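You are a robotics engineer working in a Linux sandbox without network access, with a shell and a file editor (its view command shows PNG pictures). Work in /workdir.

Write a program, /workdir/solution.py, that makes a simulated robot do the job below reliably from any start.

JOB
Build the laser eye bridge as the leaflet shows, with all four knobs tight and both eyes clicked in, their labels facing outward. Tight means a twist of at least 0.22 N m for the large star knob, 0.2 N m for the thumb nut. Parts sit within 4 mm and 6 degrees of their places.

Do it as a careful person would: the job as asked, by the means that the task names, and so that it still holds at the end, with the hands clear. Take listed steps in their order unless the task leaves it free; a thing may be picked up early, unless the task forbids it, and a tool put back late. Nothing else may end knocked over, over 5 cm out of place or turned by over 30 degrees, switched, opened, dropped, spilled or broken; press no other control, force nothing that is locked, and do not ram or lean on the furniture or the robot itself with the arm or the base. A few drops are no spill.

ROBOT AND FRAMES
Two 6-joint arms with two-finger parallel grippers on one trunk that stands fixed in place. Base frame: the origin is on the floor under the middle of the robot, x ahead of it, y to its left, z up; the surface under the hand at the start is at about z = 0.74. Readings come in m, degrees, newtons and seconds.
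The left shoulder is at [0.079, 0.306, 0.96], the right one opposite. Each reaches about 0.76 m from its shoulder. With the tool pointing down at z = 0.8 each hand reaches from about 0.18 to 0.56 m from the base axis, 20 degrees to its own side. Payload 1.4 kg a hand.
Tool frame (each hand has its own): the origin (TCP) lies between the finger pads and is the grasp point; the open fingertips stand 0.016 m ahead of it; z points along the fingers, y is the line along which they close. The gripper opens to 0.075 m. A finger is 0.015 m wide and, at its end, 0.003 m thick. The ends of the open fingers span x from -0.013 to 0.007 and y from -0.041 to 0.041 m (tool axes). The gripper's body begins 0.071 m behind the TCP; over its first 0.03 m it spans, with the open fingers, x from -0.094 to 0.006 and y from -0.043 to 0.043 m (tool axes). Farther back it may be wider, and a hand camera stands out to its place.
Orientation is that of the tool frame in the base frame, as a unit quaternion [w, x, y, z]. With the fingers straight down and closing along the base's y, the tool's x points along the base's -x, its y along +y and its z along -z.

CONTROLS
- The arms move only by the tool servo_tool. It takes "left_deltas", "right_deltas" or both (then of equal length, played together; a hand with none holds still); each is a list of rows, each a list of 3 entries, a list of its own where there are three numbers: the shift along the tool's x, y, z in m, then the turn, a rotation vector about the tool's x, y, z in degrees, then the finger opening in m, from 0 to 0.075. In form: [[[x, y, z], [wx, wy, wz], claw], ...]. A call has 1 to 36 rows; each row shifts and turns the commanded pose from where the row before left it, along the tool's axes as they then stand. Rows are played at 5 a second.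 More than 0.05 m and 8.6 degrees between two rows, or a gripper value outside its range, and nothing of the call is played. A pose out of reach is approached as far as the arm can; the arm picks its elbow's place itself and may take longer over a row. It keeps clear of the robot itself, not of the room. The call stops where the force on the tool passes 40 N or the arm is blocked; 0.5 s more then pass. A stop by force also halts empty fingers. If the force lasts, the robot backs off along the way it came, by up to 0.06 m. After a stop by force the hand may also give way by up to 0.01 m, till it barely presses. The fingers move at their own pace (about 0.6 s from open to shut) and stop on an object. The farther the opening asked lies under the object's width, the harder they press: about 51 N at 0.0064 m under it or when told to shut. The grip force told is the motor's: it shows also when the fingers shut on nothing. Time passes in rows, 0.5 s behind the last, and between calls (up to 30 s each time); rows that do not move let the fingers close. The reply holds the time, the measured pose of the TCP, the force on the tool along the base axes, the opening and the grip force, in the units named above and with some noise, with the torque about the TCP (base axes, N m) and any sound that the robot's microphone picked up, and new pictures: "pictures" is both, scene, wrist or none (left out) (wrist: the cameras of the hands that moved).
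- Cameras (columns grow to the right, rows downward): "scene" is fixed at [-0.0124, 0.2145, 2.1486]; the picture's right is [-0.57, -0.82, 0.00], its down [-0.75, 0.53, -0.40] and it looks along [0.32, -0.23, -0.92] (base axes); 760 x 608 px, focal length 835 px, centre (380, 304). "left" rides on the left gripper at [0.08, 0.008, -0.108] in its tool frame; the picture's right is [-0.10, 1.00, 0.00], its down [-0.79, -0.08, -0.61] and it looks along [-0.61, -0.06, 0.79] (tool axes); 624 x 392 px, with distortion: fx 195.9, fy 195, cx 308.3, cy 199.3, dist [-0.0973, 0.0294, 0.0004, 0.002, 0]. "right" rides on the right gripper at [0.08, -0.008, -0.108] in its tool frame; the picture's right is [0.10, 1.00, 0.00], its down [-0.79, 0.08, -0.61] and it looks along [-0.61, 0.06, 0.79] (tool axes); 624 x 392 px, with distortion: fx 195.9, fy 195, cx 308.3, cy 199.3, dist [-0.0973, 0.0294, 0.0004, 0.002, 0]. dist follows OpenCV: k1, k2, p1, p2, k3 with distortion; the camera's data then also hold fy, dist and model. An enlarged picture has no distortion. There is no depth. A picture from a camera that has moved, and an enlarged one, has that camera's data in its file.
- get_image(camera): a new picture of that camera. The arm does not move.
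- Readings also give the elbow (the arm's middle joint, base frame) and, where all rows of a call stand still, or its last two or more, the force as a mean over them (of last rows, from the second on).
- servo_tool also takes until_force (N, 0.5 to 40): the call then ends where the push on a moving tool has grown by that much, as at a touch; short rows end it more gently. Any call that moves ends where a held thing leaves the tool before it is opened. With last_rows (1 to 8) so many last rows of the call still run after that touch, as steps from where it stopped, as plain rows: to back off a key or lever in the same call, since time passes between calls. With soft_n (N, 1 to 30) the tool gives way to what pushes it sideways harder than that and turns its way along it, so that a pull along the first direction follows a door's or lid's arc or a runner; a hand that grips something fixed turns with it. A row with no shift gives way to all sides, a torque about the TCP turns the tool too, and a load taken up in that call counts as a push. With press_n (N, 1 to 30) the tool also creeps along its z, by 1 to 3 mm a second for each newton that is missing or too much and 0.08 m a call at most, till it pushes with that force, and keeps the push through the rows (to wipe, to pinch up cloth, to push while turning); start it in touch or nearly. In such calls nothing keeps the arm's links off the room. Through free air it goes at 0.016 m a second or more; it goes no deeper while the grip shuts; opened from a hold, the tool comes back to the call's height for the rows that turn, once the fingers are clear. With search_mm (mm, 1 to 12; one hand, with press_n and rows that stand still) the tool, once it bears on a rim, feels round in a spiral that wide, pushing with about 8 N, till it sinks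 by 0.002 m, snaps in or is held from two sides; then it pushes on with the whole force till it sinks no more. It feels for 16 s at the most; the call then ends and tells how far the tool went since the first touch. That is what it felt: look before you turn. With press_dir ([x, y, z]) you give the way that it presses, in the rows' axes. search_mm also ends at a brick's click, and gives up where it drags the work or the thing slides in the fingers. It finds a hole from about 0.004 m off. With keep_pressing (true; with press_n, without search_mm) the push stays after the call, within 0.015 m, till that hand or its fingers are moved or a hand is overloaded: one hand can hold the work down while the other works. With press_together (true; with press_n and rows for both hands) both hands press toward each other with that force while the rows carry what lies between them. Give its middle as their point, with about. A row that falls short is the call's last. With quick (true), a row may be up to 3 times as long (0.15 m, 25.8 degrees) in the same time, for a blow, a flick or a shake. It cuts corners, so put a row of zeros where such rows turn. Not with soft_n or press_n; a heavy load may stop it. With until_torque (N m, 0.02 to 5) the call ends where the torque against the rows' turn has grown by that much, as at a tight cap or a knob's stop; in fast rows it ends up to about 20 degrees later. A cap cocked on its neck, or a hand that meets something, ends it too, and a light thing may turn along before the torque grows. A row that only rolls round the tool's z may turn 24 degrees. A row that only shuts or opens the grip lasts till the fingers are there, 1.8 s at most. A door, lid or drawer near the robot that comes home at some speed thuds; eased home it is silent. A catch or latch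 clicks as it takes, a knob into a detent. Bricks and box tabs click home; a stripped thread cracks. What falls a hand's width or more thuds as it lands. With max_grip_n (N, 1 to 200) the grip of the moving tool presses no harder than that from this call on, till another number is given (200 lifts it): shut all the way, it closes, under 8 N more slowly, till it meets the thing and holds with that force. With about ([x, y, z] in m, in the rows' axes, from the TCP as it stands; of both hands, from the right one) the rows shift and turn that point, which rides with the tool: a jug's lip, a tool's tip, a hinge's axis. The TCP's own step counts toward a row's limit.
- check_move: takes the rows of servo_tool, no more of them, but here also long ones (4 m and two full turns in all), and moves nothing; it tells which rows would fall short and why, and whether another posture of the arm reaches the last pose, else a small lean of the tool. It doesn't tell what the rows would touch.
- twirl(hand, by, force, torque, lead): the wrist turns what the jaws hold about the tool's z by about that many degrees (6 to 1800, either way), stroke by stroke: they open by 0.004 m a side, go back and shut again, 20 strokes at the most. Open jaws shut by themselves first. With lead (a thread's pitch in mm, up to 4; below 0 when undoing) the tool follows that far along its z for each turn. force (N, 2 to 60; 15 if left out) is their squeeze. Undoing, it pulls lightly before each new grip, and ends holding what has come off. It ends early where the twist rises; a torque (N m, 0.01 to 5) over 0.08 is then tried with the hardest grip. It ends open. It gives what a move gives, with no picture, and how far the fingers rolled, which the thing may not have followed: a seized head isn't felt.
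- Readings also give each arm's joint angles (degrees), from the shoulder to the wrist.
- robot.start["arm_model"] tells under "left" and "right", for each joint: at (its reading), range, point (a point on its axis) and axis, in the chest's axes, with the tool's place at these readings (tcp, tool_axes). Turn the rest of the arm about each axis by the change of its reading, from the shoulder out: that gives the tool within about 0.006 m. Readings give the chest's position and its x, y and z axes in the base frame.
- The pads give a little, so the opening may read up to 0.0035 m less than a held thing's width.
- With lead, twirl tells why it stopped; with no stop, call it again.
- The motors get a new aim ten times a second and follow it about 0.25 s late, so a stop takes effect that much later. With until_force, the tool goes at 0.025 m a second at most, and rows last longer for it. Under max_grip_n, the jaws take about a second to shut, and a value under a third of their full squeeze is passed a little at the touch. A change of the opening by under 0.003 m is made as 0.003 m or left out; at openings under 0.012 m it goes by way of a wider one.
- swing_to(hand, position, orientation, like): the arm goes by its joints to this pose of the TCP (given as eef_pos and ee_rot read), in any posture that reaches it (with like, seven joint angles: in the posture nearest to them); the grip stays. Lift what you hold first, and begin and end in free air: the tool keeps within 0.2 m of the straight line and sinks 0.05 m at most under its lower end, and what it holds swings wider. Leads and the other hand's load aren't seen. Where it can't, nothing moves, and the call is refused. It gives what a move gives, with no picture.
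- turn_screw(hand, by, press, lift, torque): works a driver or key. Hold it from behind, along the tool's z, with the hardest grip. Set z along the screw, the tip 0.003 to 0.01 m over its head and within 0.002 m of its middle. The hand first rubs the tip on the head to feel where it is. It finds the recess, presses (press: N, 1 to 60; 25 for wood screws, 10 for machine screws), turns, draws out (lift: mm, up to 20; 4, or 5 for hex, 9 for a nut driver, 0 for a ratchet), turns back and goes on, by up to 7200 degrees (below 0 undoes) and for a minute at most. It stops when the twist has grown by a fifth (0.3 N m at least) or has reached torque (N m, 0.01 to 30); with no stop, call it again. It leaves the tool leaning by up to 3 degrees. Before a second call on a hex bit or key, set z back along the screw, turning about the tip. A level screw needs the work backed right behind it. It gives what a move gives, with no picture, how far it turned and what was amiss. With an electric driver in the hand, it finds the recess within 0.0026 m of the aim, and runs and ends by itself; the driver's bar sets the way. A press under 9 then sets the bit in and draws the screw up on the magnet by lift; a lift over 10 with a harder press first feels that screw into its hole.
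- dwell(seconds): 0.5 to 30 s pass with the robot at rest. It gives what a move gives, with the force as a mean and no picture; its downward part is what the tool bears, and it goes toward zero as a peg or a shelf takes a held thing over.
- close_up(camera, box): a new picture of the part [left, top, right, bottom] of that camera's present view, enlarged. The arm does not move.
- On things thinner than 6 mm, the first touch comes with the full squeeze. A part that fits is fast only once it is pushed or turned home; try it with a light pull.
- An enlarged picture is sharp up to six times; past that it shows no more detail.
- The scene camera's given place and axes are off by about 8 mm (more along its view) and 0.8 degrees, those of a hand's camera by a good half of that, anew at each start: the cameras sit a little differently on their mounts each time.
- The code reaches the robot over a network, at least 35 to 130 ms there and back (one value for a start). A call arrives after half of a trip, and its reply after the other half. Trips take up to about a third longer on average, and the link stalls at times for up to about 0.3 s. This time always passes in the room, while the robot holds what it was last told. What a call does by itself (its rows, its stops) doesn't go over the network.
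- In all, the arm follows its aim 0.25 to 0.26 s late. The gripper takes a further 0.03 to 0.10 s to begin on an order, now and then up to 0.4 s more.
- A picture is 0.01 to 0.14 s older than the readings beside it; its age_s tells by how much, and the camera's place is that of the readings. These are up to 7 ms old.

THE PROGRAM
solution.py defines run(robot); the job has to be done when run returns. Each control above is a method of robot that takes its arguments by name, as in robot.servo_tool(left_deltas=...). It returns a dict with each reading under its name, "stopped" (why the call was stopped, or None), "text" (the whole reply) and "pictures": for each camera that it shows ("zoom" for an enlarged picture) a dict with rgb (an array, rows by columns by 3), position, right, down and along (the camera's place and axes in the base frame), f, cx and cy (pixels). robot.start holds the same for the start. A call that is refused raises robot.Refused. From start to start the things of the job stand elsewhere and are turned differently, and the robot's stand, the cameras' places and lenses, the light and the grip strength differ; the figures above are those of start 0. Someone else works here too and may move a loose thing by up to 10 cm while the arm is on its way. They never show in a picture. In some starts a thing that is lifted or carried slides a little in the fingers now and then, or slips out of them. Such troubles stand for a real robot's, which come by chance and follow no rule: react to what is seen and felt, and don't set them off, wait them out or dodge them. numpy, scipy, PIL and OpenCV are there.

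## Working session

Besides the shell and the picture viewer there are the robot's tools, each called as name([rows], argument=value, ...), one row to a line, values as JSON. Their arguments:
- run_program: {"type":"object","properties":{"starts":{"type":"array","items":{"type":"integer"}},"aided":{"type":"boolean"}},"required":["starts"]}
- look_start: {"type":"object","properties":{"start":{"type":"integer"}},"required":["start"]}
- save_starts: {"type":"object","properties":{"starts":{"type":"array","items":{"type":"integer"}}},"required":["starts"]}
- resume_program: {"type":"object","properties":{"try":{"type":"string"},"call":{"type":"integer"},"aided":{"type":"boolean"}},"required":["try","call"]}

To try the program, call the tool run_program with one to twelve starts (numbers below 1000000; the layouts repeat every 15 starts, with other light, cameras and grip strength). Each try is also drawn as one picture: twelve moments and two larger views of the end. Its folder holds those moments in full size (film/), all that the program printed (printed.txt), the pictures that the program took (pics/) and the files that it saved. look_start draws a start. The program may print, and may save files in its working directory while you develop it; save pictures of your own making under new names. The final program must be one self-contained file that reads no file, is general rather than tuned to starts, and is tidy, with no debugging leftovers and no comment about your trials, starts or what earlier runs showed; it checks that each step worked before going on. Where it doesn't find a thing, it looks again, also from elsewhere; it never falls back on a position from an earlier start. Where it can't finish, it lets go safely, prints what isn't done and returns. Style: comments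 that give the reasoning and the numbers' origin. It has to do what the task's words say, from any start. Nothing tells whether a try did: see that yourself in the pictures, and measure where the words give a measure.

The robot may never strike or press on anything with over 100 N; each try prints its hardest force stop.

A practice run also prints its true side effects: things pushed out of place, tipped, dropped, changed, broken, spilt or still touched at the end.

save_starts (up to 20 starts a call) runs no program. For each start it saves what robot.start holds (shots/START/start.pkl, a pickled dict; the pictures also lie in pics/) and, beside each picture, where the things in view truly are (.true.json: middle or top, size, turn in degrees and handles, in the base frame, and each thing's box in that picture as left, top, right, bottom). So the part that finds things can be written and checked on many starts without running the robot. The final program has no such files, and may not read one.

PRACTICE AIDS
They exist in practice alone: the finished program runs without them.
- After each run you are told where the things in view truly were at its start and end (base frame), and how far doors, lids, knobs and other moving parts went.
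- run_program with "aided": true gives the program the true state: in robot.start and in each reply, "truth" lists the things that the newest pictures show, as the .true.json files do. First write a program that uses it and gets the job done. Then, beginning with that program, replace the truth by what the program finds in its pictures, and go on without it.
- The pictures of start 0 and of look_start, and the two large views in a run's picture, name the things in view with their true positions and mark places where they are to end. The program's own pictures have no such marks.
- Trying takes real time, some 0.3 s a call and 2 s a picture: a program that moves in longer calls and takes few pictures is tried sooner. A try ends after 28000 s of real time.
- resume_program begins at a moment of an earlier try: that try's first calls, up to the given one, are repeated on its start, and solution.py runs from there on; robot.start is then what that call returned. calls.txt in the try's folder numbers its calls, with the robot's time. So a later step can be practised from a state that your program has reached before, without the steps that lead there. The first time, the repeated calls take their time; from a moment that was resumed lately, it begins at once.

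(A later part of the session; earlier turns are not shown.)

```bash
cd /workdir && ls && ls runs | tail -20 && wc -l src/*
```

```text
dev
keep
leaf.png
pics
runs
shots
solution.py
src
src_ctx10
src_ctx11
src_ctx8
src_ctx9
src_run039
src_run042
src_run043
src_run046
start0
v.png
v0.png
v1.png
v2.png
040_start53
041_start53
042_start65
042_start66
042_start67
042_start68
042_start69
042_start70
043_start67
045_start66
046_start71
046_start72
046_start73
046_start74
046_start75
046_start76
046_start77
046_start78
046_start79
047_start75
   191 src/10_geometry.py
   344 src/20_vision.py
   336 src/30_things.py
   329 src/40_arm.py
    60 src/45_blobs.py
   192 src/50_bench.py
   187 src/55_survey.py
   129 src/57_calibrate.py
   243 src/60_plan.py
   218 src/70_hand.py
   229 src/75_join.py
   156 src/80_screw.py
   185 src/90_job.py
  2799 total
```

```bash
cd /workdir && cat src/75_join.py
```

```text
# ----------------------------------------------------------------------------------------------
# Joining a held part to the bridge
# ----------------------------------------------------------------------------------------------

HOVER = 4 * MM                  # the gap at which a part is lined up
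TOUCH = 2.5                     # newtons with which a part is slid over its seat or started on its thread
# Where such a slide leads, along and across the line of sight. The part trails it by some 4 mm.
SWEEP = np.array([(6, 0), (-6.5, 0), (6, 1.5), (-6.5, -1.5), (-1, 5.5), (-1, -5.5), (0, 0)]) * MM
BITE = 8 * MM                   # how far past the rim a part is sent at first; on the rim that makes 1 or 2 N
PULL = 7 * MM                   # how far a knob is led up to try it; much more would lift the post from its socket


class Joining(Handling):
    def nominal(self, seat):
        return self.bench.all_of(BASE)[0].T @ seat.local

    def see_seat(self, arm, seat, views, part):
        """The seat's pose in the arm's own reckoning, from the outlines of what is built there, or None."""
        bench, nominal = self.bench, self.nominal(seat)
        reach = 0.025 if seat.kind is EYE else 0.09
        built = [thing for thing in bench.things if not thing.loose and thing.kind in seat.supports
                 and Obstacles(thing.kind.obstacles(thing.T)).distances(place(nominal, seat.marks)).min() < reach]
        axes = frame(p=place(nominal, seat.marks.mean(0) + seat.depth * UP))
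        shape = Shape()
        for thing in built:
            shape.add(thing.kind.shape, inverse(nominal) @ thing.T)
        others = bench.around(nominal[:3, 3], 0.15, built + [arm.held, seat.thing]) + [(seat.kind.shape, part)]
        # The calibration is good to a millimetre or two, and knows the tilt better than any picture.
        # Only a hanger can stand askew: it has play round its stud, and the posts in their sockets.
        sigma = spread(1.5, [0.5, 0.5, 2] if seat.kind is EYE else [0.05, 0.05, 0.4])
        found = steady_fit(shape, nominal, views, sigma, others=others, axes=axes)
        if found.quality < FOUND - 0.2:          # bright metal and threads show their edges poorly
            return None
        if seat.screwed:                # a post's stud has play in the bar
            stud = fit(stud_shape(1, seat.depth / MM), found.T, views, spread([0.4, 0.4, 0.1], 0.05), SHORT_REACH,
                       others, axes)
            found = stud if stud.quality > FAINT and stud.support > 20 else found
        return found.T

    def views_of(self, arm, seat, part):
        """One picture of the part and its seat, and a closer one of each place where they meet."""
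        both = np.vstack([place(T, seat.kind.corners) for T in (part, self.nominal(seat))])
        meetings = place(shift(z=seat.depth) @ self.nominal(seat), seat.marks)
        return ([self.bench.look(arm, both, 0.06 if seat.kind is HANGER else 0.03)]
                + [self.bench.look(arm, [point], 0.04 if seat.guided else 0.022) for point in meetings])

    def measure(self, arm, seat, copy, known=None):
        """Measures part and seat in the same pictures, so that the camera's own error drops out.
        `known` is the seat's pose as seen a moment ago; it serves if the seat is hidden now."""
        views, thing = self.views_of(arm, seat, arm.tool @ arm.in_hand), arm.held
        self.check_hold(arm, views, 2)
        if self.votes(thing, arm.tool @ arm.in_hand, views[0])[0] < 0:
            thing.sure = False
            raise Mishap("the %s is the wrong way round" % thing.kind.name)
        seen = self.see_seat(arm, seat, views, arm.tool @ arm.in_hand)
        if seen is None and known is None:
            raise Mishap("the seat of the %s cannot be made out" % seat.kind.name)
        return known if seen is None else seen @ copy

    def line_up(self, arm, seat, copy):
        """Brings the part to hover where a turn of the shoulder alone takes it onto its seat.
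        Returns the seat's pose."""
        mark, home = frame(p=seat.marks.mean(0)), None
        for _ in range(5):
            home = self.measure(arm, seat, copy, home)
            point = arm.in_hand @ mark
            touch = arm.true.links(shift(z=seat.depth) @ home @ shift(y=-MM * seat.guided) @ inverse(arm.in_hand))
            goal = arm.true.tool(touch - HOVER * arm.dip(point)) @ point
            error = difference(goal, arm.tool @ point)
            if np.abs(error / seat.tolerance).max() < 1.2 or self.entered(arm, seat, home):
                break
            if length(error[:3]) > 4 * MM or length(error[3:]) > 2 * DEG:
                arm.line(goal @ inverse(point), 0.2)
            arm.settle(goal, seat.tolerance, point)
        return home

    @staticmethod
    def height(arm, seat, home):
        """How far the part's marks are above home, at the most."""
        return (place(arm.tool @ arm.in_hand, seat.marks) - place(home, seat.marks))[:, 2].max()

    def entered(self, arm, seat, home, leeway=0.):
        """A knob gets no farther than the start of its thread; on the stud's tip it stands 1 to 2 mm higher."""
        off = length((place(arm.tool @ arm.in_hand, seat.marks) - place(home, seat.marks))[:, :2]).max()
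        needed = -0.6 * MM if seat.screwed else min(3 * MM, seat.depth / 3)
        return seat.depth - self.height(arm, seat, home) > needed - leeway and off < 4 * MM

    @staticmethod
    def feel(arm, seat, home):
        """Slides a part about that bears on the rim, mostly along the line of sight, in which a picture tells
        least. A guided part can only be off along the bar."""
        sight = home[:3, 0] if seat.guided else unit((home[:3, 3] - arm.camera_pose[:3, 3]) * [1, 1, 0])
        across, lean = (np.zeros(3), 2 * MM * home[:3, 1]) if seat.guided else (np.cross(UP, sight), 0)
        arm.aim, start, stops = arm.links, arm.tool, SWEEP @ [sight, across] + lean
        for a, b in zip([np.zeros(3), *stops], stops):
            arm.bear_down(frame(p=np.linspace(a, b, 2 + int(length(b - a) / (2 * MM)))[1:]) @ start, TOUCH)

    @staticmethod
    def lift_off(arm, way):
        arm.aim = arm.links
        arm.line(shift(z=way) @ arm.tool, 0.15, free=False, rest=2)

    def caught(self, arm, seat):
        """Tries a knob with a light pull. The arm gives, so its readings serve only if the pictures tell nothing."""
        start = arm.tool
        self.lift_off(arm, PULL)
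        try:
            stays = self.entered(arm, seat, self.measure(arm, seat, np.eye(4)), 1.5 * MM)
        except Mishap:
            stays = arm.width > 3 * MM and arm.tool[2, 3] - start[2, 3] < 0.7 * PULL
        if stays:
            arm.line(start, 0.15, free=False)
        return stays

    def offer(self, arm, seat, copy, home):
        """One try at getting a lined-up part past the rim; returns the seat's pose if it has worked."""
        if seat.guided:
            arm.line(frame(p=3 * MM * home[:3, 1]) @ arm.tool, 0.15, free=False)
        way = max(self.height(arm, seat, home) - seat.depth + BITE, 0) * arm.dip(arm.in_hand)
        arm.nudge(way, np.linspace(0, 1, 7)[1:], free=False, rest=2)
        for search in (True,) if seat.screwed else (False, True):
            if search:
                self.feel(arm, seat, home)
            home = self.measure(arm, seat, copy, home)
            if self.entered(arm, seat, home):
                return home
        return None

    def start_knob(self, arm, seat, copy, home):
        """One try at getting a lined-up knob onto its thread; True if it has worked."""
        def turn_by(angle, force):
            arm.aim, axis = arm.links, place(arm.tool, arm.in_hand[:3, 3])
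            arm.bear_down(about(axis, turn(2, np.linspace(0, -angle, 16))) @ arm.tool, force)

        try:
            home = self.offer(arm, seat, copy, home)
        except Mishap:
            if self.caught(arm, seat):          # a thread can take at the first touch
                return True
            raise
        if home is None:
            return self.caught(arm, seat)
        turn_by(FIRST_TURN, TOUCH)
        if self.caught(arm, seat):
            return True
        turn_by(-FIRST_TURN, 0)
        return False

    def enter(self, arm, seat, T):
        """Gets the part past the rim of its seat, or a knob onto its thread. Returns the pose to leave it in."""
        copy, arrival = inverse(self.nominal(seat)) @ T, seat.motions(self.bench.all_of(BASE)[0].T)[1] @ T
        self.carry(arm, arrival)
        arm.line(arrival @ inverse(arm.in_hand))
        for _ in range(4):
            home = self.line_up(arm, seat, copy)
            if not seat.screwed:
                home = self.offer(arm, seat, copy, home)
                if home is not None:
                    return home
                self.lift_off(arm, 0.014)
            elif self.start_knob(arm, seat, copy, home):
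                return arm.tool @ arm.in_hand
        raise Mishap("the %s does not go into its seat" % seat.kind.name)

    @staticmethod
    def lower(arm, seat, home):
        """Takes the part the rest of the way."""
        if seat.kind is POST:           # held lightly, it can swivel and does not wedge
            arm.grip(arm.width - 0.5 * MM)
        arm.aim = arm.links
        arm.line(shift(z=-2 * MM) @ home @ inverse(arm.in_hand), 0.15, free=False, rest=2)

    def gauge(self, arm, seat):
        """Measures a part that was let go: how high it stands over its seat, or None if it is not upright on it."""
        thing = seat.thing
        views, others = self.views_of(arm, seat, thing.T), self.bench.around(thing.middle, 0.15, [thing])
        seen = self.see_seat(arm, seat, views, thing.T)
        if seen is None:
            return None
        home = seen @ inverse(self.nominal(seat)) @ seat.home
        guesses = shift(z=np.linspace(0, seat.depth, 2 + int(seat.depth / 0.008))) @ frame(thing.T[:3, :3], home[:3, 3])
        guesses = sorted(guesses, key=lambda T: length(T[:3, 3] - thing.T[:3, 3]))
        fits = []
        for guess, twist in itertools.product(guesses, turns(18)[:3 if seat.screwed else 1]):
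            fits.append(steady_fit(thing.kind.shape, guess @ twist, views, spread([1, 1, 2], [2, 2, 5]), others=others))
            if fits[-1].quality > SURE:
                break
        found = max(fits, key=lambda each: each.quality)
        if found.quality < FOUND:
            return None
        thing.T = found.T
        errors = place(found.T, seat.marks) - place(home, seat.marks)
        upright = length(errors[:, :2]).max() < 4 * MM and found.T[:3, 2] @ home[:3, 2] > np.cos(5 * DEG)
        return errors[:, 2].max() if upright else None

    def inspect(self, seat, arm=None):
        """Gauges a part from where the arm stands, and if that shows nothing, from elsewhere."""
        points = place(seat.home, seat.kind.balls[::len(seat.kind.balls) // 12])
        toward = unit(UP - 2 * X)           # from the side, where heights show best
        for arm in itertools.chain([arm] if arm else [], self.bench.vantages(points, toward, [seat.thing], 2)):
            height = self.gauge(arm, seat)
            if arm.width < OPEN - 3 * MM:
                self.rise(arm)
            if height is not None:
                return height
        return None

    def join(self, arm, seat, T):
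        thing = arm.held
        seat.offered, seat.home = thing, T
        thing.T = self.enter(arm, seat, T)
        seat.thing, seat.offered = thing, None
        for each in self.bench.arms:
            each.heard = ""
        try:
            if not seat.screwed:
                self.lower(arm, seat, thing.T)
        finally:                        # a part that has caught would pull the bridge out of its sockets
            self.let_go(arm)
        self.accept(seat, arm)

    def accept(self, seat, arm=None):
        """Checks a part that was left on its seat. If it does not sit there, it counts as loose again."""
        thing, height = seat.thing, self.inspect(seat, arm)
        if height is None or height > seat.proud:
            seat.thing = None
            raise Mishap("the %s does not sit in its place" % seat.kind.name)
        thing.T = frame(thing.T[:3, :3], seat.home[:3, 3] + height * UP) if seat.screwed else seat.home
        thing.loose, seat.done = False, not seat.screwed and seat.kind is not EYE
```

```bash
cd /workdir && cat src/90_job.py; cat dev/r6.py; cat dev/mk.sh
```

```text
# ----------------------------------------------------------------------------------------------
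# The job
# ----------------------------------------------------------------------------------------------

TRIES = 40                      # steps, mishaps included, that one seat may take; it needs 2 to 6
PATIENCE = 4                    # mishaps with one grasp, after which the part is taken anew


class Job:
    def __init__(self, robot):
        self.bench = Bench(robot)
        self.survey, self.hands, self.seats = Survey(self.bench), Fastening(self.bench), leaflet_steps()
        self.fumbles = 0

    def get_ready(self):
        bench = self.bench
        for arm in bench.arms:
            arm.swing(arm.home)
            arm.take_stock()
        if not self.survey.find([BASE]):
            raise GiveUp("the base is nowhere to be seen")
        Calibrator(bench).run()
        self.survey.find()
        bench.unknown = [] if bench.all_of(LEAFLET) else UNSURVEYED[1:]

    def holder(self):
        return next((arm for arm in self.bench.arms if arm.held), None)

    def loose(self, kind):
        return [thing for thing in self.bench.all_of(kind) if thing.loose]

    def open_seats(self, kind):
        return [seat for seat in self.seats if seat.kind is kind and not seat.done]

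    def advance(self, seat):
        """Takes one step toward filling a seat; True once that is done."""
        if self.holder():
            self.deliver(self.holder(), self.holder().held.kind is not seat.kind)
        elif seat.offered in self.bench.lost:
            self.reclaim(seat)
        elif not seat.thing:
            self.fetch(seat)
        elif seat.thing.loose:
            self.hands.accept(seat)
        elif seat.screwed:
            self.hands.screw_down(seat)
        else:
            self.hands.press_home(seat)
        return seat.done

    def reclaim(self, seat):
        """A part that has left the hand right over its seat may have dropped onto it."""
        thing, seat.offered = seat.offered, None
        if length(thing.T[:3, 3] - seat.home[:3, 3]) < seat.depth + 0.025:
            self.bench.lost.remove(thing)
            self.bench.things.append(thing)
            seat.thing = thing

    def in_the_way(self, seat):
        """The loose things that a part would brush as it comes down to this seat."""
        base = self.bench.all_of(BASE)[0].T
        poses = shift(z=np.arange(0, 0.06, 0.01))[:, None] @ seat.motions(base) @ base @ seat.local
        points = np.vstack([place(T, seat.kind.balls) for T in poses.reshape(-1, 4, 4)])
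        return [thing for thing in self.bench.things
                if thing.loose and Obstacles(thing.obstacles()).gap(points, 0) < BERTH / 2]

    def take_away(self, thing):
        """Picks up a loose thing that is to lie elsewhere; False if no hand can."""
        choice = Plan(self.bench, thing, self.open_seats(thing.kind)[-1]).pick(to_table=True)
        if choice.arm:
            self.hands.pick(thing, choice)
        return bool(choice.arm)

    def fetch(self, seat):
        self.survey.catch_up()
        if not self.loose(seat.kind):
            self.survey.refuted = []
            self.survey.find([seat.kind])
        if not self.loose(seat.kind):
            raise GiveUp("the %s is nowhere to be seen" % seat.kind.name)
        in_the_way = self.in_the_way(seat)
        if any(self.take_away(thing) for thing in in_the_way if thing.kind is not seat.kind):
            return
        things = [thing for thing in in_the_way if thing.kind is seat.kind] or self.loose(seat.kind)
        options = [(Plan(self.bench, thing, seat).pick(), thing) for thing in things if thing.sure]
        options = [(choice, thing) for choice, thing in options if choice.arm]
        unsure = [thing for thing in things if not thing.sure]
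        if options:
            choice, thing = min(options, key=lambda option: option[0].cost)
            self.hands.pick(thing, choice)
        elif unsure:
            self.hands.orient(min(unsure, key=lambda thing: thing.middle[0]))
        else:                           # unless a closer look finds it lying otherwise
            for thing in things:
                self.bench.forget(thing)
            raise Mishap("the %s is out of reach" % seat.kind.name)

    def deliver(self, arm, to_table):
        """Takes the held thing to its seat, or to a place on the way there."""
        seat, index, T = self.open_seats(arm.held.kind)[0], None, None
        if self.fumbles < 2 * PATIENCE:
            to_table = to_table or not arm.held.sure or self.fumbles >= PATIENCE
            index, T = Plan(self.bench, arm.held, seat).put(arm, to_table)
        if index is None:
            self.hands.set_aside(arm)
        elif index:
            self.hands.put_down(arm, T)
        else:
            self.hands.join(arm, seat, T)

    def bring_forward(self):
        """Takes one step in fetching the parts that the bridge would put almost out of reach; True if none is left."""
        if self.holder():
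            self.deliver(self.holder(), True)
        self.survey.catch_up()
        base = self.bench.all_of(BASE)[0]
        for thing in self.bench.things:
            x, y, _ = place(inverse(base.T), thing.middle)
            if thing.loose and thing.kind is not POST and y > 0 and abs(x) < 0.25:
                seat = self.open_seats(thing.kind)[-1]
                bridge = [row for each in self.seats[:self.seats.index(seat)]
                          for row in Thing(each.kind, base.T @ each.local, built=True).obstacles()]
                later, now = (Plan(self.bench, thing, seat, extra).ease() for extra in (bridge, []))
                if later > now + REGRASP and self.take_away(thing):
                    return False
        return True

    def recover(self):
        """After a mishap: notes what has left the hands, and draws them back from whatever they touch."""
        bench = self.bench
        reply = bench.robot.dwell(seconds=1)
        for arm in bench.arms:
            arm.take(reply)
            if arm.held and arm.width < 3 * MM:
                self.hands.lose(arm)
            if np.abs(arm.sent - arm.q).max() > 4 * DEG:
                arm.swing(arm.q)
            if bench.obstacles().gap(*arm.balls(arm.links, arm.width, arm.load)) < BERTH / 2:
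                self.hands.withdraw(arm)

    def persist(self, step, tries=TRIES):
        """Repeats a step through mishaps till it tells that it is done. False if it never does."""
        shaken = False
        for _ in range(tries):
            try:
                if shaken:
                    shaken = False
                    self.recover()
                if not self.holder():
                    self.fumbles = 0
                if step():
                    return True
            except (Mishap, self.bench.robot.Refused) as mishap:
                print("Step not done, as %s; trying again." % mishap)
                shaken, self.fumbles = True, self.fumbles + 1
        return False

    def build(self):
        for seat in self.seats:
            if seat is self.seats[1]:           # the last moment at which nothing tall stands on the base
                self.persist(self.bring_forward, 12)
            if not self.persist(lambda: self.advance(seat)):
                raise GiveUp("the %s cannot be put in its place" % seat.kind.name)

    def stand_clear(self):
        """Sets down whatever is still held, and takes both hands away."""
        self.recover()
        if self.holder():
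            self.deliver(self.holder(), True)
        for arm in self.bench.arms:
            self.bench.park(arm)
        return True


def run(robot):
    job = Job(robot)
    try:
        job.get_ready()
        job.build()
        print("The bridge is built: all four knobs are tight and both eyes are clicked in.")
    except (GiveUp, Mishap, robot.Refused) as reason:
        undone = ", ".join(seat.kind.name for seat in job.seats if not seat.done)
        print("Stopped, as %s. Not in place and fast: %s." % (reason, undone))
    if not job.persist(job.stand_clear, 12):
        print("The hands could not be taken away.")
def run(robot):
    job=begin(robot);Dev.v=2
    try:
        seat=next(s for s in job.seats if not s.done)
        job.persist(lambda:job.advance(seat) or (seat.thing and not seat.thing.loose),8)
    except Exception: oops()
    checkpoint(job,'end')
#!/bin/bash
# usage: [UPTO=n] mk.sh dev/rX.py [checkpoint file]; builds /workdir/solution.py from src + dev hooks
cd /workdir; cat src/*.py dev/hooks.py dev/log.py "$1" > solution.py; echo "UPTO=${UPTO:-14}" >> solution.py
[ -n "$2" ] && echo "STATE='$(base64 -w0 $2)'" >> solution.py
python -c "import solution"
```

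```bash
cd /workdir && cat src/60_plan.py
```

```text
# ----------------------------------------------------------------------------------------------
# Planning: which hand takes a thing how, and where it is set down on the way
# ----------------------------------------------------------------------------------------------

LIFT = 0.035                    # a hand comes down on a thing, and leaves with it, straight over this height
UP_AND_DOWN = shift(z=np.array([0, LIFT]))
LEAD_IN = np.array([0., -8., 10.]) * MM         # where a part arrives, from its first touch with its seat
FIRST_TURN = 70 * DEG           # a knob is turned this far onto its thread before it is let go
REGRASP = 4.                    # the cost of setting a thing down and taking it anew
# Ways to close on a thing: cost, room between the jaws (mm), their skew about the upright, lean and
# swivel (degrees), and how far the hand stays short of its grip (mm). Jaws that are askew turn the
# thing or hold it by their edges; like a short grip, that is only good enough to fetch it nearer.
Closing = namedtuple("Closing", "cost spare skew lean swivel short", defaults=(0, 0, 0, 0))
CLOSINGS = sorted([Closing(0., 18), Closing(0.6, 9), Closing(3., 14, short=4)] + [
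    Closing(cost, spare, sign * skew, sign * lean, sign * swivel, short) for sign in (-1, 1)
    for cost, spare, skew, lean, swivel, short in (
        (1.5, 20, 10, 0, 0, 0), (3., 30, 20, 0, 0, 0), (5., 45, 35, 0, 0, 0), (8., 60, 50, 0, 0, 0),
        (3., 14, 0, 10, 0, 0), (6., 16, 0, 20, 0, 0), (3., 14, 0, 0, 1.7, 4), (7., 14, 0, 0, 1.2, 7))])
ROUGH = 2.                      # closings that cost more than this do not take a part to its seat
RELEASE = 12 * MM               # room between the jaws on letting go

Choice = namedtuple("Choice", "cost arm tool opening")


class Seat:
    """Where a part belongs, in millimetres from the base's origin.

    depth:    its way down from the first touch
    supports: the kinds by whose outlines the seat is measured
    marks:    the points of the part that touch first
    """

    def __init__(self, kind, where, depth, supports, marks=((0, 0, 0),)):
        self.kind, self.local, self.depth, self.supports = kind, frame(p=np.array(where) * MM), depth * MM, supports
        self.marks = np.array(marks) * MM
        self.screwed = kind in (STAR_KNOB, THUMB_NUT)
        # A hanger slides down the side of the bar, an eye down the hanger's web.
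        self.guided = kind in (HANGER, EYE)
        # How well the part is lined up. The gaps are 1.5 mm a side at the least, counting the chamfers.
        twist = 0.3 if len(marks) > 1 else 20 if len(kind.copies) > 4 else 1.5
        self.tolerance = spread([0.6, 0.6, 1.5], [1.3, 1.3, twist])
        # How high it may stand when let go: a knob on its thread's start, an eye on its catch.
        self.proud = self.depth + 2 * MM if self.screwed else self.depth / 2 if kind is EYE else 2.5 * MM
        # The part that is on its way here, the part that was left here, and the pose that it is to have.
        self.offered, self.thing, self.home = None, None, None
        self.pinches, self.done = 0, False

    def poses(self, base):
        """The part's poses there that count as the same; a knob may start at any angle."""
        return base @ self.local @ (turns(36) if self.screwed else self.kind.copies)

    def motions(self, base):
        """How the part moves about there, in the world's axes."""
        motions = [shift(z=self.depth), frame(p=base[:3, :3] @ LEAD_IN + self.depth * UP), np.eye(4)]
        if self.screwed:
            motions += [about((base @ self.local)[:3, 3], turn(2, -FIRST_TURN * share)) for share in (0.5, 1)]
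        return np.array(motions)


def leaflet_steps():
    """The seats in the leaflet's order."""
    post, spacer = SOCKET_FLOOR + POST_TOP, SOCKET_FLOOR + POST_BODY
    bar = spacer + SPACER_TOP
    top, hanger = bar + BAR_TOP, bar + BAR_TOP - TAB_BOTTOM
    frames = [POST, SPACER, BAR]
    sides = (1, -1)             # first the side away from the rack, so that no post stands in the other's way
    return [Seat(STRIP, (0, FRAME_Y, PLATE_TOP), FRAME_TOP - PLATE_TOP, [BASE], [(-55, 0, 0), (55, 0, 0)]),
            *(Seat(POST, (s * SOCKET_X, 0, SOCKET_FLOOR), SOCKET_TOP - SOCKET_FLOOR, [BASE]) for s in sides),
            *(Seat(SPACER, (s * SOCKET_X, 0, spacer), post - spacer, [POST]) for s in sides),
            Seat(BAR, (0, 0, bar), post - bar, [POST, SPACER], [(s * SOCKET_X, 0, 0) for s in sides]),
            *(Seat(STAR_KNOB, (s * SOCKET_X, 0, top), post - top, frames) for s in sides),
            *(Seat(HANGER, (s * STUD_X, 0, hanger), BAR_STUD_TOP - BAR_TOP, frames, [(0, 0, TAB_BOTTOM)])
              for s in sides),
            *(Seat(THUMB_NUT, (s * STUD_X, 0, hanger + TAB_TOP), bar + BAR_STUD_TOP - hanger - TAB_TOP, frames)
              for s in sides),
            *(Seat(EYE, (s * STUD_X, POCKET_Y, hanger + POCKET_FLOOR), POCKET_TOP - POCKET_FLOOR, [HANGER])
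              for s in sides)]


def strain(arm, tools, openings, motions, obstacles=None, fine=False, most_lean=68 * DEG):
    """How awkward each tool pose is, with the given motions round it; infinite where it cannot be done."""
    shape, tools = tools.shape[:-2], tools.reshape(-1, 4, 4)
    cost = np.full(len(tools), np.inf)
    live = np.flatnonzero(tools[:, 2, 2] < -np.cos(most_lean))
    live = live[room(arm.true.links(tools[live], 0)) > -8 * DEG]
    openings = np.broadcast_to(openings, shape).ravel()
    heights = tools[live, 2, :3] @ arm.centres.T + np.outer(tools[live, 2, 1] * openings[live], arm.opens) - arm.radii
    live = live[heights.min(1) + tools[live, 2, 3] > TABLE + 0.5 * MM]
    links = arm.true.links(motions[:, None] @ tools[live], 1 if obstacles is None else 2)
    spare = room(links).min(0)
    live, links, spare = live[spare > 0], links[:, spare > 0], spare[spare > 0]
    openings = openings[live]
    # Best is an arm that is far from its limits, hardly leans its tool, and keeps its wrist straight.
    cost[live] = (1.5 * np.exp(-spare / (7 * DEG)) + 2 * (1 + tools[live, 2, 2])
                  + (links[0] / (90 * DEG)) ** 2 @ [0.3, 0.5, 0, 0, 0.6, 0.4])
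    # The straighter the elbow, the more a millimetre's rounding of the command stirs the joints.
    bend = links[0, :, 2] - ELBOW_STRAIGHT
    cost[live] += (np.maximum(70 * DEG - bend, 0) / (12 * DEG if fine else 25 * DEG)) ** 2
    if fine:                    # from less than 7 cm over the table, the sockets can block the camera's view
        cost[live] += (np.maximum(TABLE + 0.07 - (tools[live] @ arm.camera)[:, 2, 3], 0) / 0.015) ** 2
    if obstacles is not None and len(live):
        gap = obstacles.gap(*arm.balls(links, openings)).min(0)
        cost[live] += np.where(gap > 0.5 * MM, 2.5 * np.exp(-np.abs(gap) / (3 * MM)), np.inf)
    return cost.reshape(shape)


class Plan:
    """The cheapest way to bring a thing to its seat.

    Each resting place gets the cost of the rest of the way from there. Places on the table are
    checked against their neighbours only once a way leads over them.
    """

    def __init__(self, bench, thing, seat, extra=()):
        self.bench, self.thing, self.kind = bench, thing, thing.kind
        # The first obstacle is the table, which fingertips may come closer to than to anything else.
        self.obstacles = obstacles = Obstacles(bench.obstacles([thing]).rows[1:] + list(extra))
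        base = bench.all_of(BASE)[0].T
        self.places, self.motions = [seat.poses(base)], [seat.motions(base)]      # the seat is place 0
        self.costs = np.array([[self.row(arm, 0, obstacles)] for arm in bench.arms])
        self.checked, self.togo, self.onward = {(0, 0), (1, 0)}, np.zeros(1), np.zeros((1, 2), int)
        self.fees, self.taken, self.spread_out = [0.], {}, False

    def row(self, arm, index, obstacles=None):
        tools = self.places[index][:, None] @ self.kind.grasps
        return strain(arm, tools, self.kind.widths + RELEASE, self.motions[index], obstacles, index == 0).min(0)

    def add_places(self):
        """Free patches of the table between robot and base, and all ways to lie steadily on them."""
        kind, obstacles, self.spread_out = self.kind, self.obstacles, True
        spots = np.array(list(itertools.product(np.arange(0.25, 0.48, 0.02), np.arange(-0.46, 0.47, 0.02), [TABLE])))
        free = np.minimum(obstacles.distances(spots + 0.01 * UP).min(1), kind.radius + 0.07)
        free = free - 0.05 * np.abs(spots[:, 1])            # near the middle, both hands can reach
        for _ in range(7):
            spot = spots[free.argmax()]
            free[length(spots - spot) < 0.09] = -1
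            for rest in kind.steady_rests:
                for heading in kind.headings(rest, 20 * DEG):
                    T = kind.resting(turn(2, heading) @ rest, spot)
                    if obstacles.gap(place(T, kind.balls), 0) > 0.018:
                        self.places.append(T @ kind.copies)
                        self.motions.append(UP_AND_DOWN)
                        self.fees.append(REGRASP + (rest is not kind.rests[0]))
        more = [[self.row(arm, index) for index in range(1, len(self.places))] for arm in self.bench.arms]
        self.costs = np.concatenate([self.costs, np.reshape(more, (2, -1, len(kind.grasps)))], 1)
        self.settle_costs()

    def settle_costs(self):
        """`togo`: the cost from each place to the seat; `onward`: by which arm and to which place."""
        count = len(self.places)
        self.togo = np.r_[0, np.full(count - 1, np.inf)]
        for _ in range(3):
            ahead = self.costs + self.togo[:, None]
            ways = (self.costs + (ahead.min(1) + self.kind.costs)[:, None]).swapaxes(0, 1).reshape(count, -1)
            sides, grasps = np.divmod(ways.argmin(1), len(self.kind.grasps))
            self.togo = np.r_[0, ways.min(1)[1:]] + self.fees
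            self.onward = np.c_[sides, ahead.argmin(1)[sides, grasps]]

    def confirmed(self, side, index):
        """Checks the way on from setting the thing down at a place. False if that has changed the costs."""
        stops = [(side, index)]
        while index and len(stops) < 9:
            side, after = self.onward[index]
            stops, index = stops + [(side, index), (side, after)], after
        new = set(stops) - self.checked
        for side, index in new:
            self.costs[side, index] = self.row(self.bench.arms[side], index, self.obstacles)
        self.checked |= new
        if new:
            self.settle_costs()
        return not new

    def takings(self, arm, closing):
        """For each grasp: the cost of taking the thing where it lies, the best tool pose and the opening."""
        kind, thing = self.kind, self.thing
        if (arm, closing) not in self.taken:
            openings = np.minimum(kind.widths + closing.spare * MM, OPEN)
            tools = thing.T @ kind.copies[:, None] @ (kind.grasps @ about(PINCH, turn(1, closing.swivel * DEG)))
            twist = (closing.skew * UP + closing.lean * np.cross(UP, tools[..., :3, 1])) * DEG
            twist = frame(Rotation.from_rotvec(twist.reshape(-1, 3)).as_matrix()).reshape(tools.shape)
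            tools = (shift(z=openings / 2 * np.sin(abs(closing.lean) * DEG))
                     @ about((tools @ frame(p=PINCH))[..., :3, 3], twist) @ tools @ shift(z=-closing.short * MM))
            cost = strain(arm, tools, openings, shift(z=np.array([0, LIFT / 2, LIFT])), self.obstacles)
            live = np.isfinite(cost)
            if (closing.skew or closing.lean) and live.any():
                balls = arm.balls(arm.true.links(tools[live]), np.broadcast_to(openings, live.shape)[live])
                cost[live] += np.where(Obstacles(kind.obstacles(thing.T)).gap(*balls) > 2.5 * MM, 0, np.inf)
            self.taken[arm, closing] = (cost.min(0) + closing.cost + kind.costs,
                                        tools[cost.argmin(0), np.arange(len(openings))], openings)
        return self.taken[arm, closing]

    def ease(self):
        """The least cost of taking the thing at all."""
        least = np.inf
        for closing, arm in itertools.product(CLOSINGS, self.bench.arms):
            if closing.cost < least:
                least = min(least, self.takings(arm, closing)[0].min())
        return least

    def pick(self, to_table=False):
        """The best way to take the thing now. With `to_table` it is not to go to its seat yet."""
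        best = Choice(np.inf, None, None, None)
        for closing, (side, arm) in itertools.product(CLOSINGS, enumerate(self.bench.arms)):
            rough = to_table or closing.cost > ROUGH
            while closing.cost + rough * REGRASP + self.costs[:, 0].min() < best.cost:
                costs, tools, openings = self.takings(arm, closing)
                total = costs + self.costs[side] + self.togo[:, None]
                total[0] += np.inf if rough else 0
                index, grasp = np.unravel_index(total.argmin(), total.shape)
                if total[index, grasp] >= best.cost:
                    break
                if self.confirmed(side, index):
                    best = Choice(total[index, grasp], arm, tools[grasp], openings[grasp])
            if not self.spread_out and closing.cost > ROUGH:
                break
        if self.spread_out or best.cost < REGRASP + 3 or np.isinf(self.ease()):
            return best
        self.add_places()
        return self.pick(to_table)

    def put(self, arm, to_table=False):
        """The best place for the thing as it now sits in the hand: its index and the pose there, if any."""
        grasp, side = inverse(arm.in_hand), self.bench.arms.index(arm)

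        def costs_at(index, obstacles=None):
            tools = self.places[index] @ grasp
            return strain(arm, tools, arm.width + RELEASE, self.motions[index], obstacles, index == 0)

        options = [costs_at(0, self.obstacles) + (np.inf if to_table else 0)]
        if not self.spread_out and options[0].min() > REGRASP + 3:
            self.add_places()
        options += [costs_at(index) for index in range(1, len(self.places))]
        exact = {0}
        while True:
            total = np.array([option.min() for option in options]) + self.togo
            index = total.argmin()
            if np.isinf(total[index]):
                return None, None
            if index not in exact:
                options[index] = costs_at(index, self.obstacles)
                exact.add(index)
            elif self.confirmed(side, index):
                return index, self.places[index][options[index].argmin()]
```

```bash
cd /workdir && cat src/70_hand.py
```

```text
# ----------------------------------------------------------------------------------------------
# Taking, carrying and setting down
# ----------------------------------------------------------------------------------------------

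class Handling:
    def __init__(self, bench):
        self.bench = bench

    def sight(self, camera, thing, radius=0.012):
        """Measures a resting thing anew, in the camera's own reckoning, and returns the picture.
        None if the thing is not near where it was."""
        kind, sigma, T = thing.kind, spread([5, 5, 2.5], [1, 1, 6]), thing.kind.settled(thing.T)
        view = self.bench.look(camera, place(T, kind.corners), radius)
        others = self.bench.around(thing.middle, 0.15, [thing])
        shown, whole = outline(kind.shape, T, view, others), outline(kind.shape, T, view, whole=True)
        if len(shown.points) < 0.25 * len(whole.points):
            return view                 # mostly hidden from here, so the picture tells nothing new
        headings = kind.headings(T, min(10 * DEG, 4 * MM / kind.radius))
        if kind is POST and T[2, 2] > 0.9:          # its square foot is out of sight
            headings, sigma[5] = np.zeros(1), 0.1 * DEG
        near = found = steady_fit(kind.shape, T, [view], sigma, others=others)
        if found.quality < SURE:
            away = 6 * MM * unit((thing.middle - view.T[:3, 3]) * [1, 1, 0])
            turned = about(thing.middle, turn(2, headings)) @ T
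            poses = (frame(p=np.outer(np.arange(-2, 3), away))[:, None] @ turned).reshape(-1, 4, 4)
            other = locate(kind.shape, poses, [view], radius, sigma, others, level=False, tries=5)
            found = other if beats(other, found) else found
        if found.quality < FOUND:
            found = propped(kind, found, view, others)
        if found.quality < FOUND:
            # Glare can wipe out half of an outline; the rest will do right where the thing was seen before.
            moved = length(place(near.T, kind.corners) - place(T, kind.corners)).max()
            if not thing.proven or near.quality < FAINT or moved > 4 * MM:
                return None
            found = near
        thing.T, thing.proven = kind.nearest(found.T, T), True
        thing.sure &= not kind.markings or length(difference(thing.T, T)[3:]) < 30 * DEG
        return view

    def votes(self, thing, T, view):
        """For each flip of T: 1 for every marking that the picture shows, -1 for one that it should and does not."""
        eye, votes = view.T[:3, 3], np.zeros(len(thing.kind.flips))
        for (index, pose), mark in itertools.product(enumerate(T @ thing.kind.flips), thing.kind.markings):
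            points = place(pose, mark.points)
            shown = view.shows(points) & (unit(eye - points) @ pose[:3, :3] @ mark.normal > np.cos(72 * DEG))
            for shape, other in self.bench.around(pose[:3, 3], 0.15, [thing]):
                shown[shown] = ~shape.hides(place(inverse(other), points[shown]), place(inverse(other), eye))
            if shown.all(0).mean() > 0.3:
                inside, beside = np.log(view.sample(view.project(points[:, shown.all(0)])[0]).mean(1) + 5)
                votes[index] += 1 if (inside - beside) @ mark.tint > mark.least else -1
        return votes

    def orient(self, thing):
        """Tells by its markings which way round a resting thing lies."""
        kind, votes = thing.kind, np.zeros(len(thing.kind.flips))
        faces = [(place(T, mark.points[0].mean(0)), T[:3, :3] @ mark.normal)
                 for T in thing.T @ kind.flips for mark in kind.markings]
        for arm in self.bench.vantages(*np.swapaxes(faces, 0, 1), [thing]):
            view = self.sight(arm, thing)
            if not view:
                self.bench.forget(thing)
                return
            votes += self.votes(thing, thing.T, view)
            if (votes == votes.max()).sum() == 1:
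                thing.T, thing.sure = thing.T @ kind.flips[votes.argmax()], True
                return
        raise Mishap("the markings of the %s cannot be made out" % kind.name)

    def see_held(self, arm, views=None):
        """Measures how the thing sits in the hand. It can slide along the pads and swivel between them."""
        kind, pinch = arm.held.kind, arm.tool @ frame(p=PINCH)
        T, sigma = arm.tool @ arm.in_hand, spread([3, 1, 3], [2, 4, 2])
        views = views or [self.bench.look(arm, place(T, kind.corners), 0.012)]
        others = self.bench.around(pinch[:3, 3], 0.15, [arm.held])
        found = steady_fit(kind.shape, T, views, sigma, others=others, axes=pinch)
        if found.quality < 0.72:
            views = [self.bench.look(arm, place(T, kind.corners), 0.05)] + views
            swivels = pinch @ turn(1, np.arange(-48, 49, 6) * DEG) @ inverse(pinch)
            poses = (shift(z=-np.arange(0, kind.radius, 0.012))[:, None] @ swivels @ T).reshape(-1, 4, 4)
            fits = [steady_fit(kind.shape, guess, views, spread([8, 3, 8], 8), others=others, axes=pinch)
                    for guess in [T, arm.held.T] + seek(kind.shape, poses, views[0], 0.012, others, level=False)[:5]]
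            fits = [each for each in fits if Obstacles(kind.obstacles(each.T)).distances(pinch[:3, 3]).min() < 0.012]
            found = steady_fit(kind.shape, T, views, sigma, others=others, axes=pinch)
            found = max([found] + [each for each in fits if beats(each, found)], key=lambda each: each.quality)
        if found.quality < FOUND:
            raise Mishap("the %s cannot be made out in the hand" % kind.name)
        arm.in_hand = inverse(arm.tool) @ found.T

    def check_hold(self, arm, views=None, leeway=1.):
        """Measures the held thing anew; if it has moved by more than a few millimetres, the plan is void."""
        before, kind = arm.in_hand, arm.held.kind
        self.see_held(arm, views)
        moved = difference(arm.in_hand @ frame(p=kind.middle), before @ frame(p=kind.middle)) / leeway
        if length(moved[:3]) > 3 * MM or length(moved[3:]) > 4 * DEG:
            raise Mishap("the %s has slid in the fingers" % kind.name)

    def carry(self, arm, T):
        """Brings the held thing over the pose T."""
        self.bench.go(arm, self.above(arm, T @ inverse(arm.in_hand), arm.width))
        self.check_hold(arm)

    def pick(self, thing, choice):
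        """Takes a thing. False if, seen from close by, it lies otherwise than the choice assumed."""
        arm, kind, assumed = choice.arm, thing.kind, thing.T
        grasp = inverse(assumed) @ choice.tool
        self.bench.go(arm, self.above(arm, choice.tool, choice.opening), choice.opening)
        for height in (0.012, 0):
            if not self.sight(arm, thing):
                self.bench.forget(thing)
                return False
            if length(place(thing.T, kind.corners) - place(assumed, kind.corners)).max() > 0.012:
                return False
            arm.line(shift(z=height) @ thing.T @ grasp)
        arm.settle(thing.T @ grasp, spread([1.8, 1.8, 1.3], 2), rounds=3)
        self.sight(arm, thing)
        arm.grip(0)
        if arm.width < kind.widths.min() / 2:
            arm.grip(choice.opening)
            self.rise(arm)
            self.bench.forget(thing)
            raise Mishap("the fingers have missed the %s" % kind.name)
        arm.held, arm.in_hand = thing, self.squeezed(kind, inverse(arm.tool) @ thing.T, arm.width)
        for _ in range(2):
            self.rise(arm)
            self.see_held(arm)
            if place(arm.tool @ arm.in_hand, kind.middle)[2] > thing.middle[2] + 4 * MM:
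                return True
        self.let_go(arm)
        self.rise(arm)
        raise Mishap("the %s has slid through the fingers" % kind.name)

    @staticmethod
    def squeezed(kind, in_hand, width):
        """Where the jaws will have pushed a thing: onto its nearest grip, unless they stand too wide for that."""
        grasps = (kind.copies[:, None] @ kind.grasps).reshape(-1, 4, 4)
        pinches = in_hand @ grasps @ frame(p=PINCH)
        index = np.argmin(length(pinches[:, :3, 3] - PINCH) + 0.02 * length(pinches[:, :3, 1] - Y))
        if width > kind.widths[index % len(kind.grasps)] + 5 * MM:
            return in_hand
        best = pinches[index]
        align = frame(Rotation.align_vectors([Y], [best[:3, 1]])[0].as_matrix())
        return shift(y=-best[1, 3]) @ about(best[:3, 3], align) @ in_hand

    @staticmethod
    def let_go(arm):
        """Opens without a jolt, and at first only a little, so that the thing settles between the pads."""
        arm.relax()
        width = arm.width
        arm.grip(min(width + 3.5 * MM, OPEN))
        arm.held = None
        arm.relax()
        arm.grip(min(width + RELEASE, OPEN))

    def above(self, arm, tool, width):
        """The lowest posture straight over `tool` in which hand and load are clear of everything,
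        short of the end of the arm's reach and of anything overhead."""
        links = arm.true.links(shift(z=np.arange(0, 0.13, 0.005)) @ tool)
        gaps = self.bench.obstacles().gap(*arm.balls(links, width, arm.load))
        barred = (room(links) < -2 * DEG) | (gaps < np.minimum(np.maximum.accumulate(gaps), 0) - 2.5 * MM)
        worth = np.minimum(gaps, 0.8 * BERTH) + 1e-6 * np.minimum(np.arange(len(links)), 6)     # on a tie, 3 cm
        return links[2 + np.argmax(worth[2:max(3, np.argmax(np.r_[barred, True]))])]

    def rise(self, arm):
        """Straight up, or at the end of the arm's reach by the shoulder alone."""
        arm.aim, goal = arm.links, self.above(arm, arm.tool, arm.width)
        if min(room(goal), room(arm.links)) < -2 * DEG:
            arm.nudge(-LIFT * arm.dip(np.eye(4)), np.linspace(0, 1, 7)[1:])
        else:
            arm.line(arm.true.tool(goal))

    def lose(self, arm):
        arm.held.T = arm.tool @ arm.in_hand
        self.bench.forget(arm.held)
        arm.held = None

    def withdraw(self, arm):
        """Rises; a held thing that has caught somewhere is left there."""
        start = arm.tool
        try:
            self.rise(arm)
        except Mishap:
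            if arm.held and arm.tool[2, 3] < start[2, 3] + 0.01:
                self.lose(arm)
                self.let_go(arm)
            raise

    def put_down(self, arm, T):
        thing = arm.held
        self.carry(arm, shift(z=0.01) @ T)
        self.land(arm, T)
        if not self.sight(arm, thing):
            self.bench.forget(thing)

    def land(self, arm, T):
        thing, tool = arm.held, T @ inverse(arm.in_hand)
        arm.line(shift(z=5 * MM) @ tool)
        arm.settle(shift(z=5 * MM) @ tool, spread([5, 5, 1.5], [1.5, 1.5, 5]), rounds=2)
        # The table's height is known to 2 or 3 mm; the soft arm takes up the excess with a few newtons.
        arm.follow(arm.straight(shift(z=-2.5 * MM) @ tool, 0.15), free=False)
        thing.T = thing.kind.resting(T, place(arm.tool @ arm.in_hand, thing.kind.middle))
        self.let_go(arm)
        self.rise(arm)

    def set_aside(self, arm):
        """For a thing that is held too awkwardly for anything else: lays it on a free patch, as flat as will go."""
        thing, obstacles = arm.held, Obstacles(self.bench.obstacles().rows[1:])
        tools = self.bench.postures(arm)[1]
        lowest = np.minimum((tools[:, 2, :3] @ arm.load.T).min(1), tools[:, 2, :3] @ PINCH - 0.014)
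        tools = shift(z=TABLE - lowest - tools[:, 2, 3]) @ tools
        middles = (tools @ arm.in_hand @ frame(p=thing.kind.middle))[:, :3, 3]
        costs = 200 * middles[:, 2] + 60 * length(middles[:, :2] - [0.33, 0.15 * arm.side]) ** 2
        best = np.argsort(costs)[:1500]
        free = obstacles.gap(arm.load @ np.swapaxes(tools[best, :3, :3], 1, 2) + tools[best, None, :3, 3], 0)
        costs = costs[best] - 500 * free + strain(arm, tools[best], arm.width + RELEASE, UP_AND_DOWN, obstacles)
        tool = tools[best[costs.argmin()]]
        self.bench.go(arm, self.above(arm, shift(z=0.02) @ tool, arm.width))
        self.land(arm, tool @ arm.in_hand)
        self.bench.forget(thing)
```

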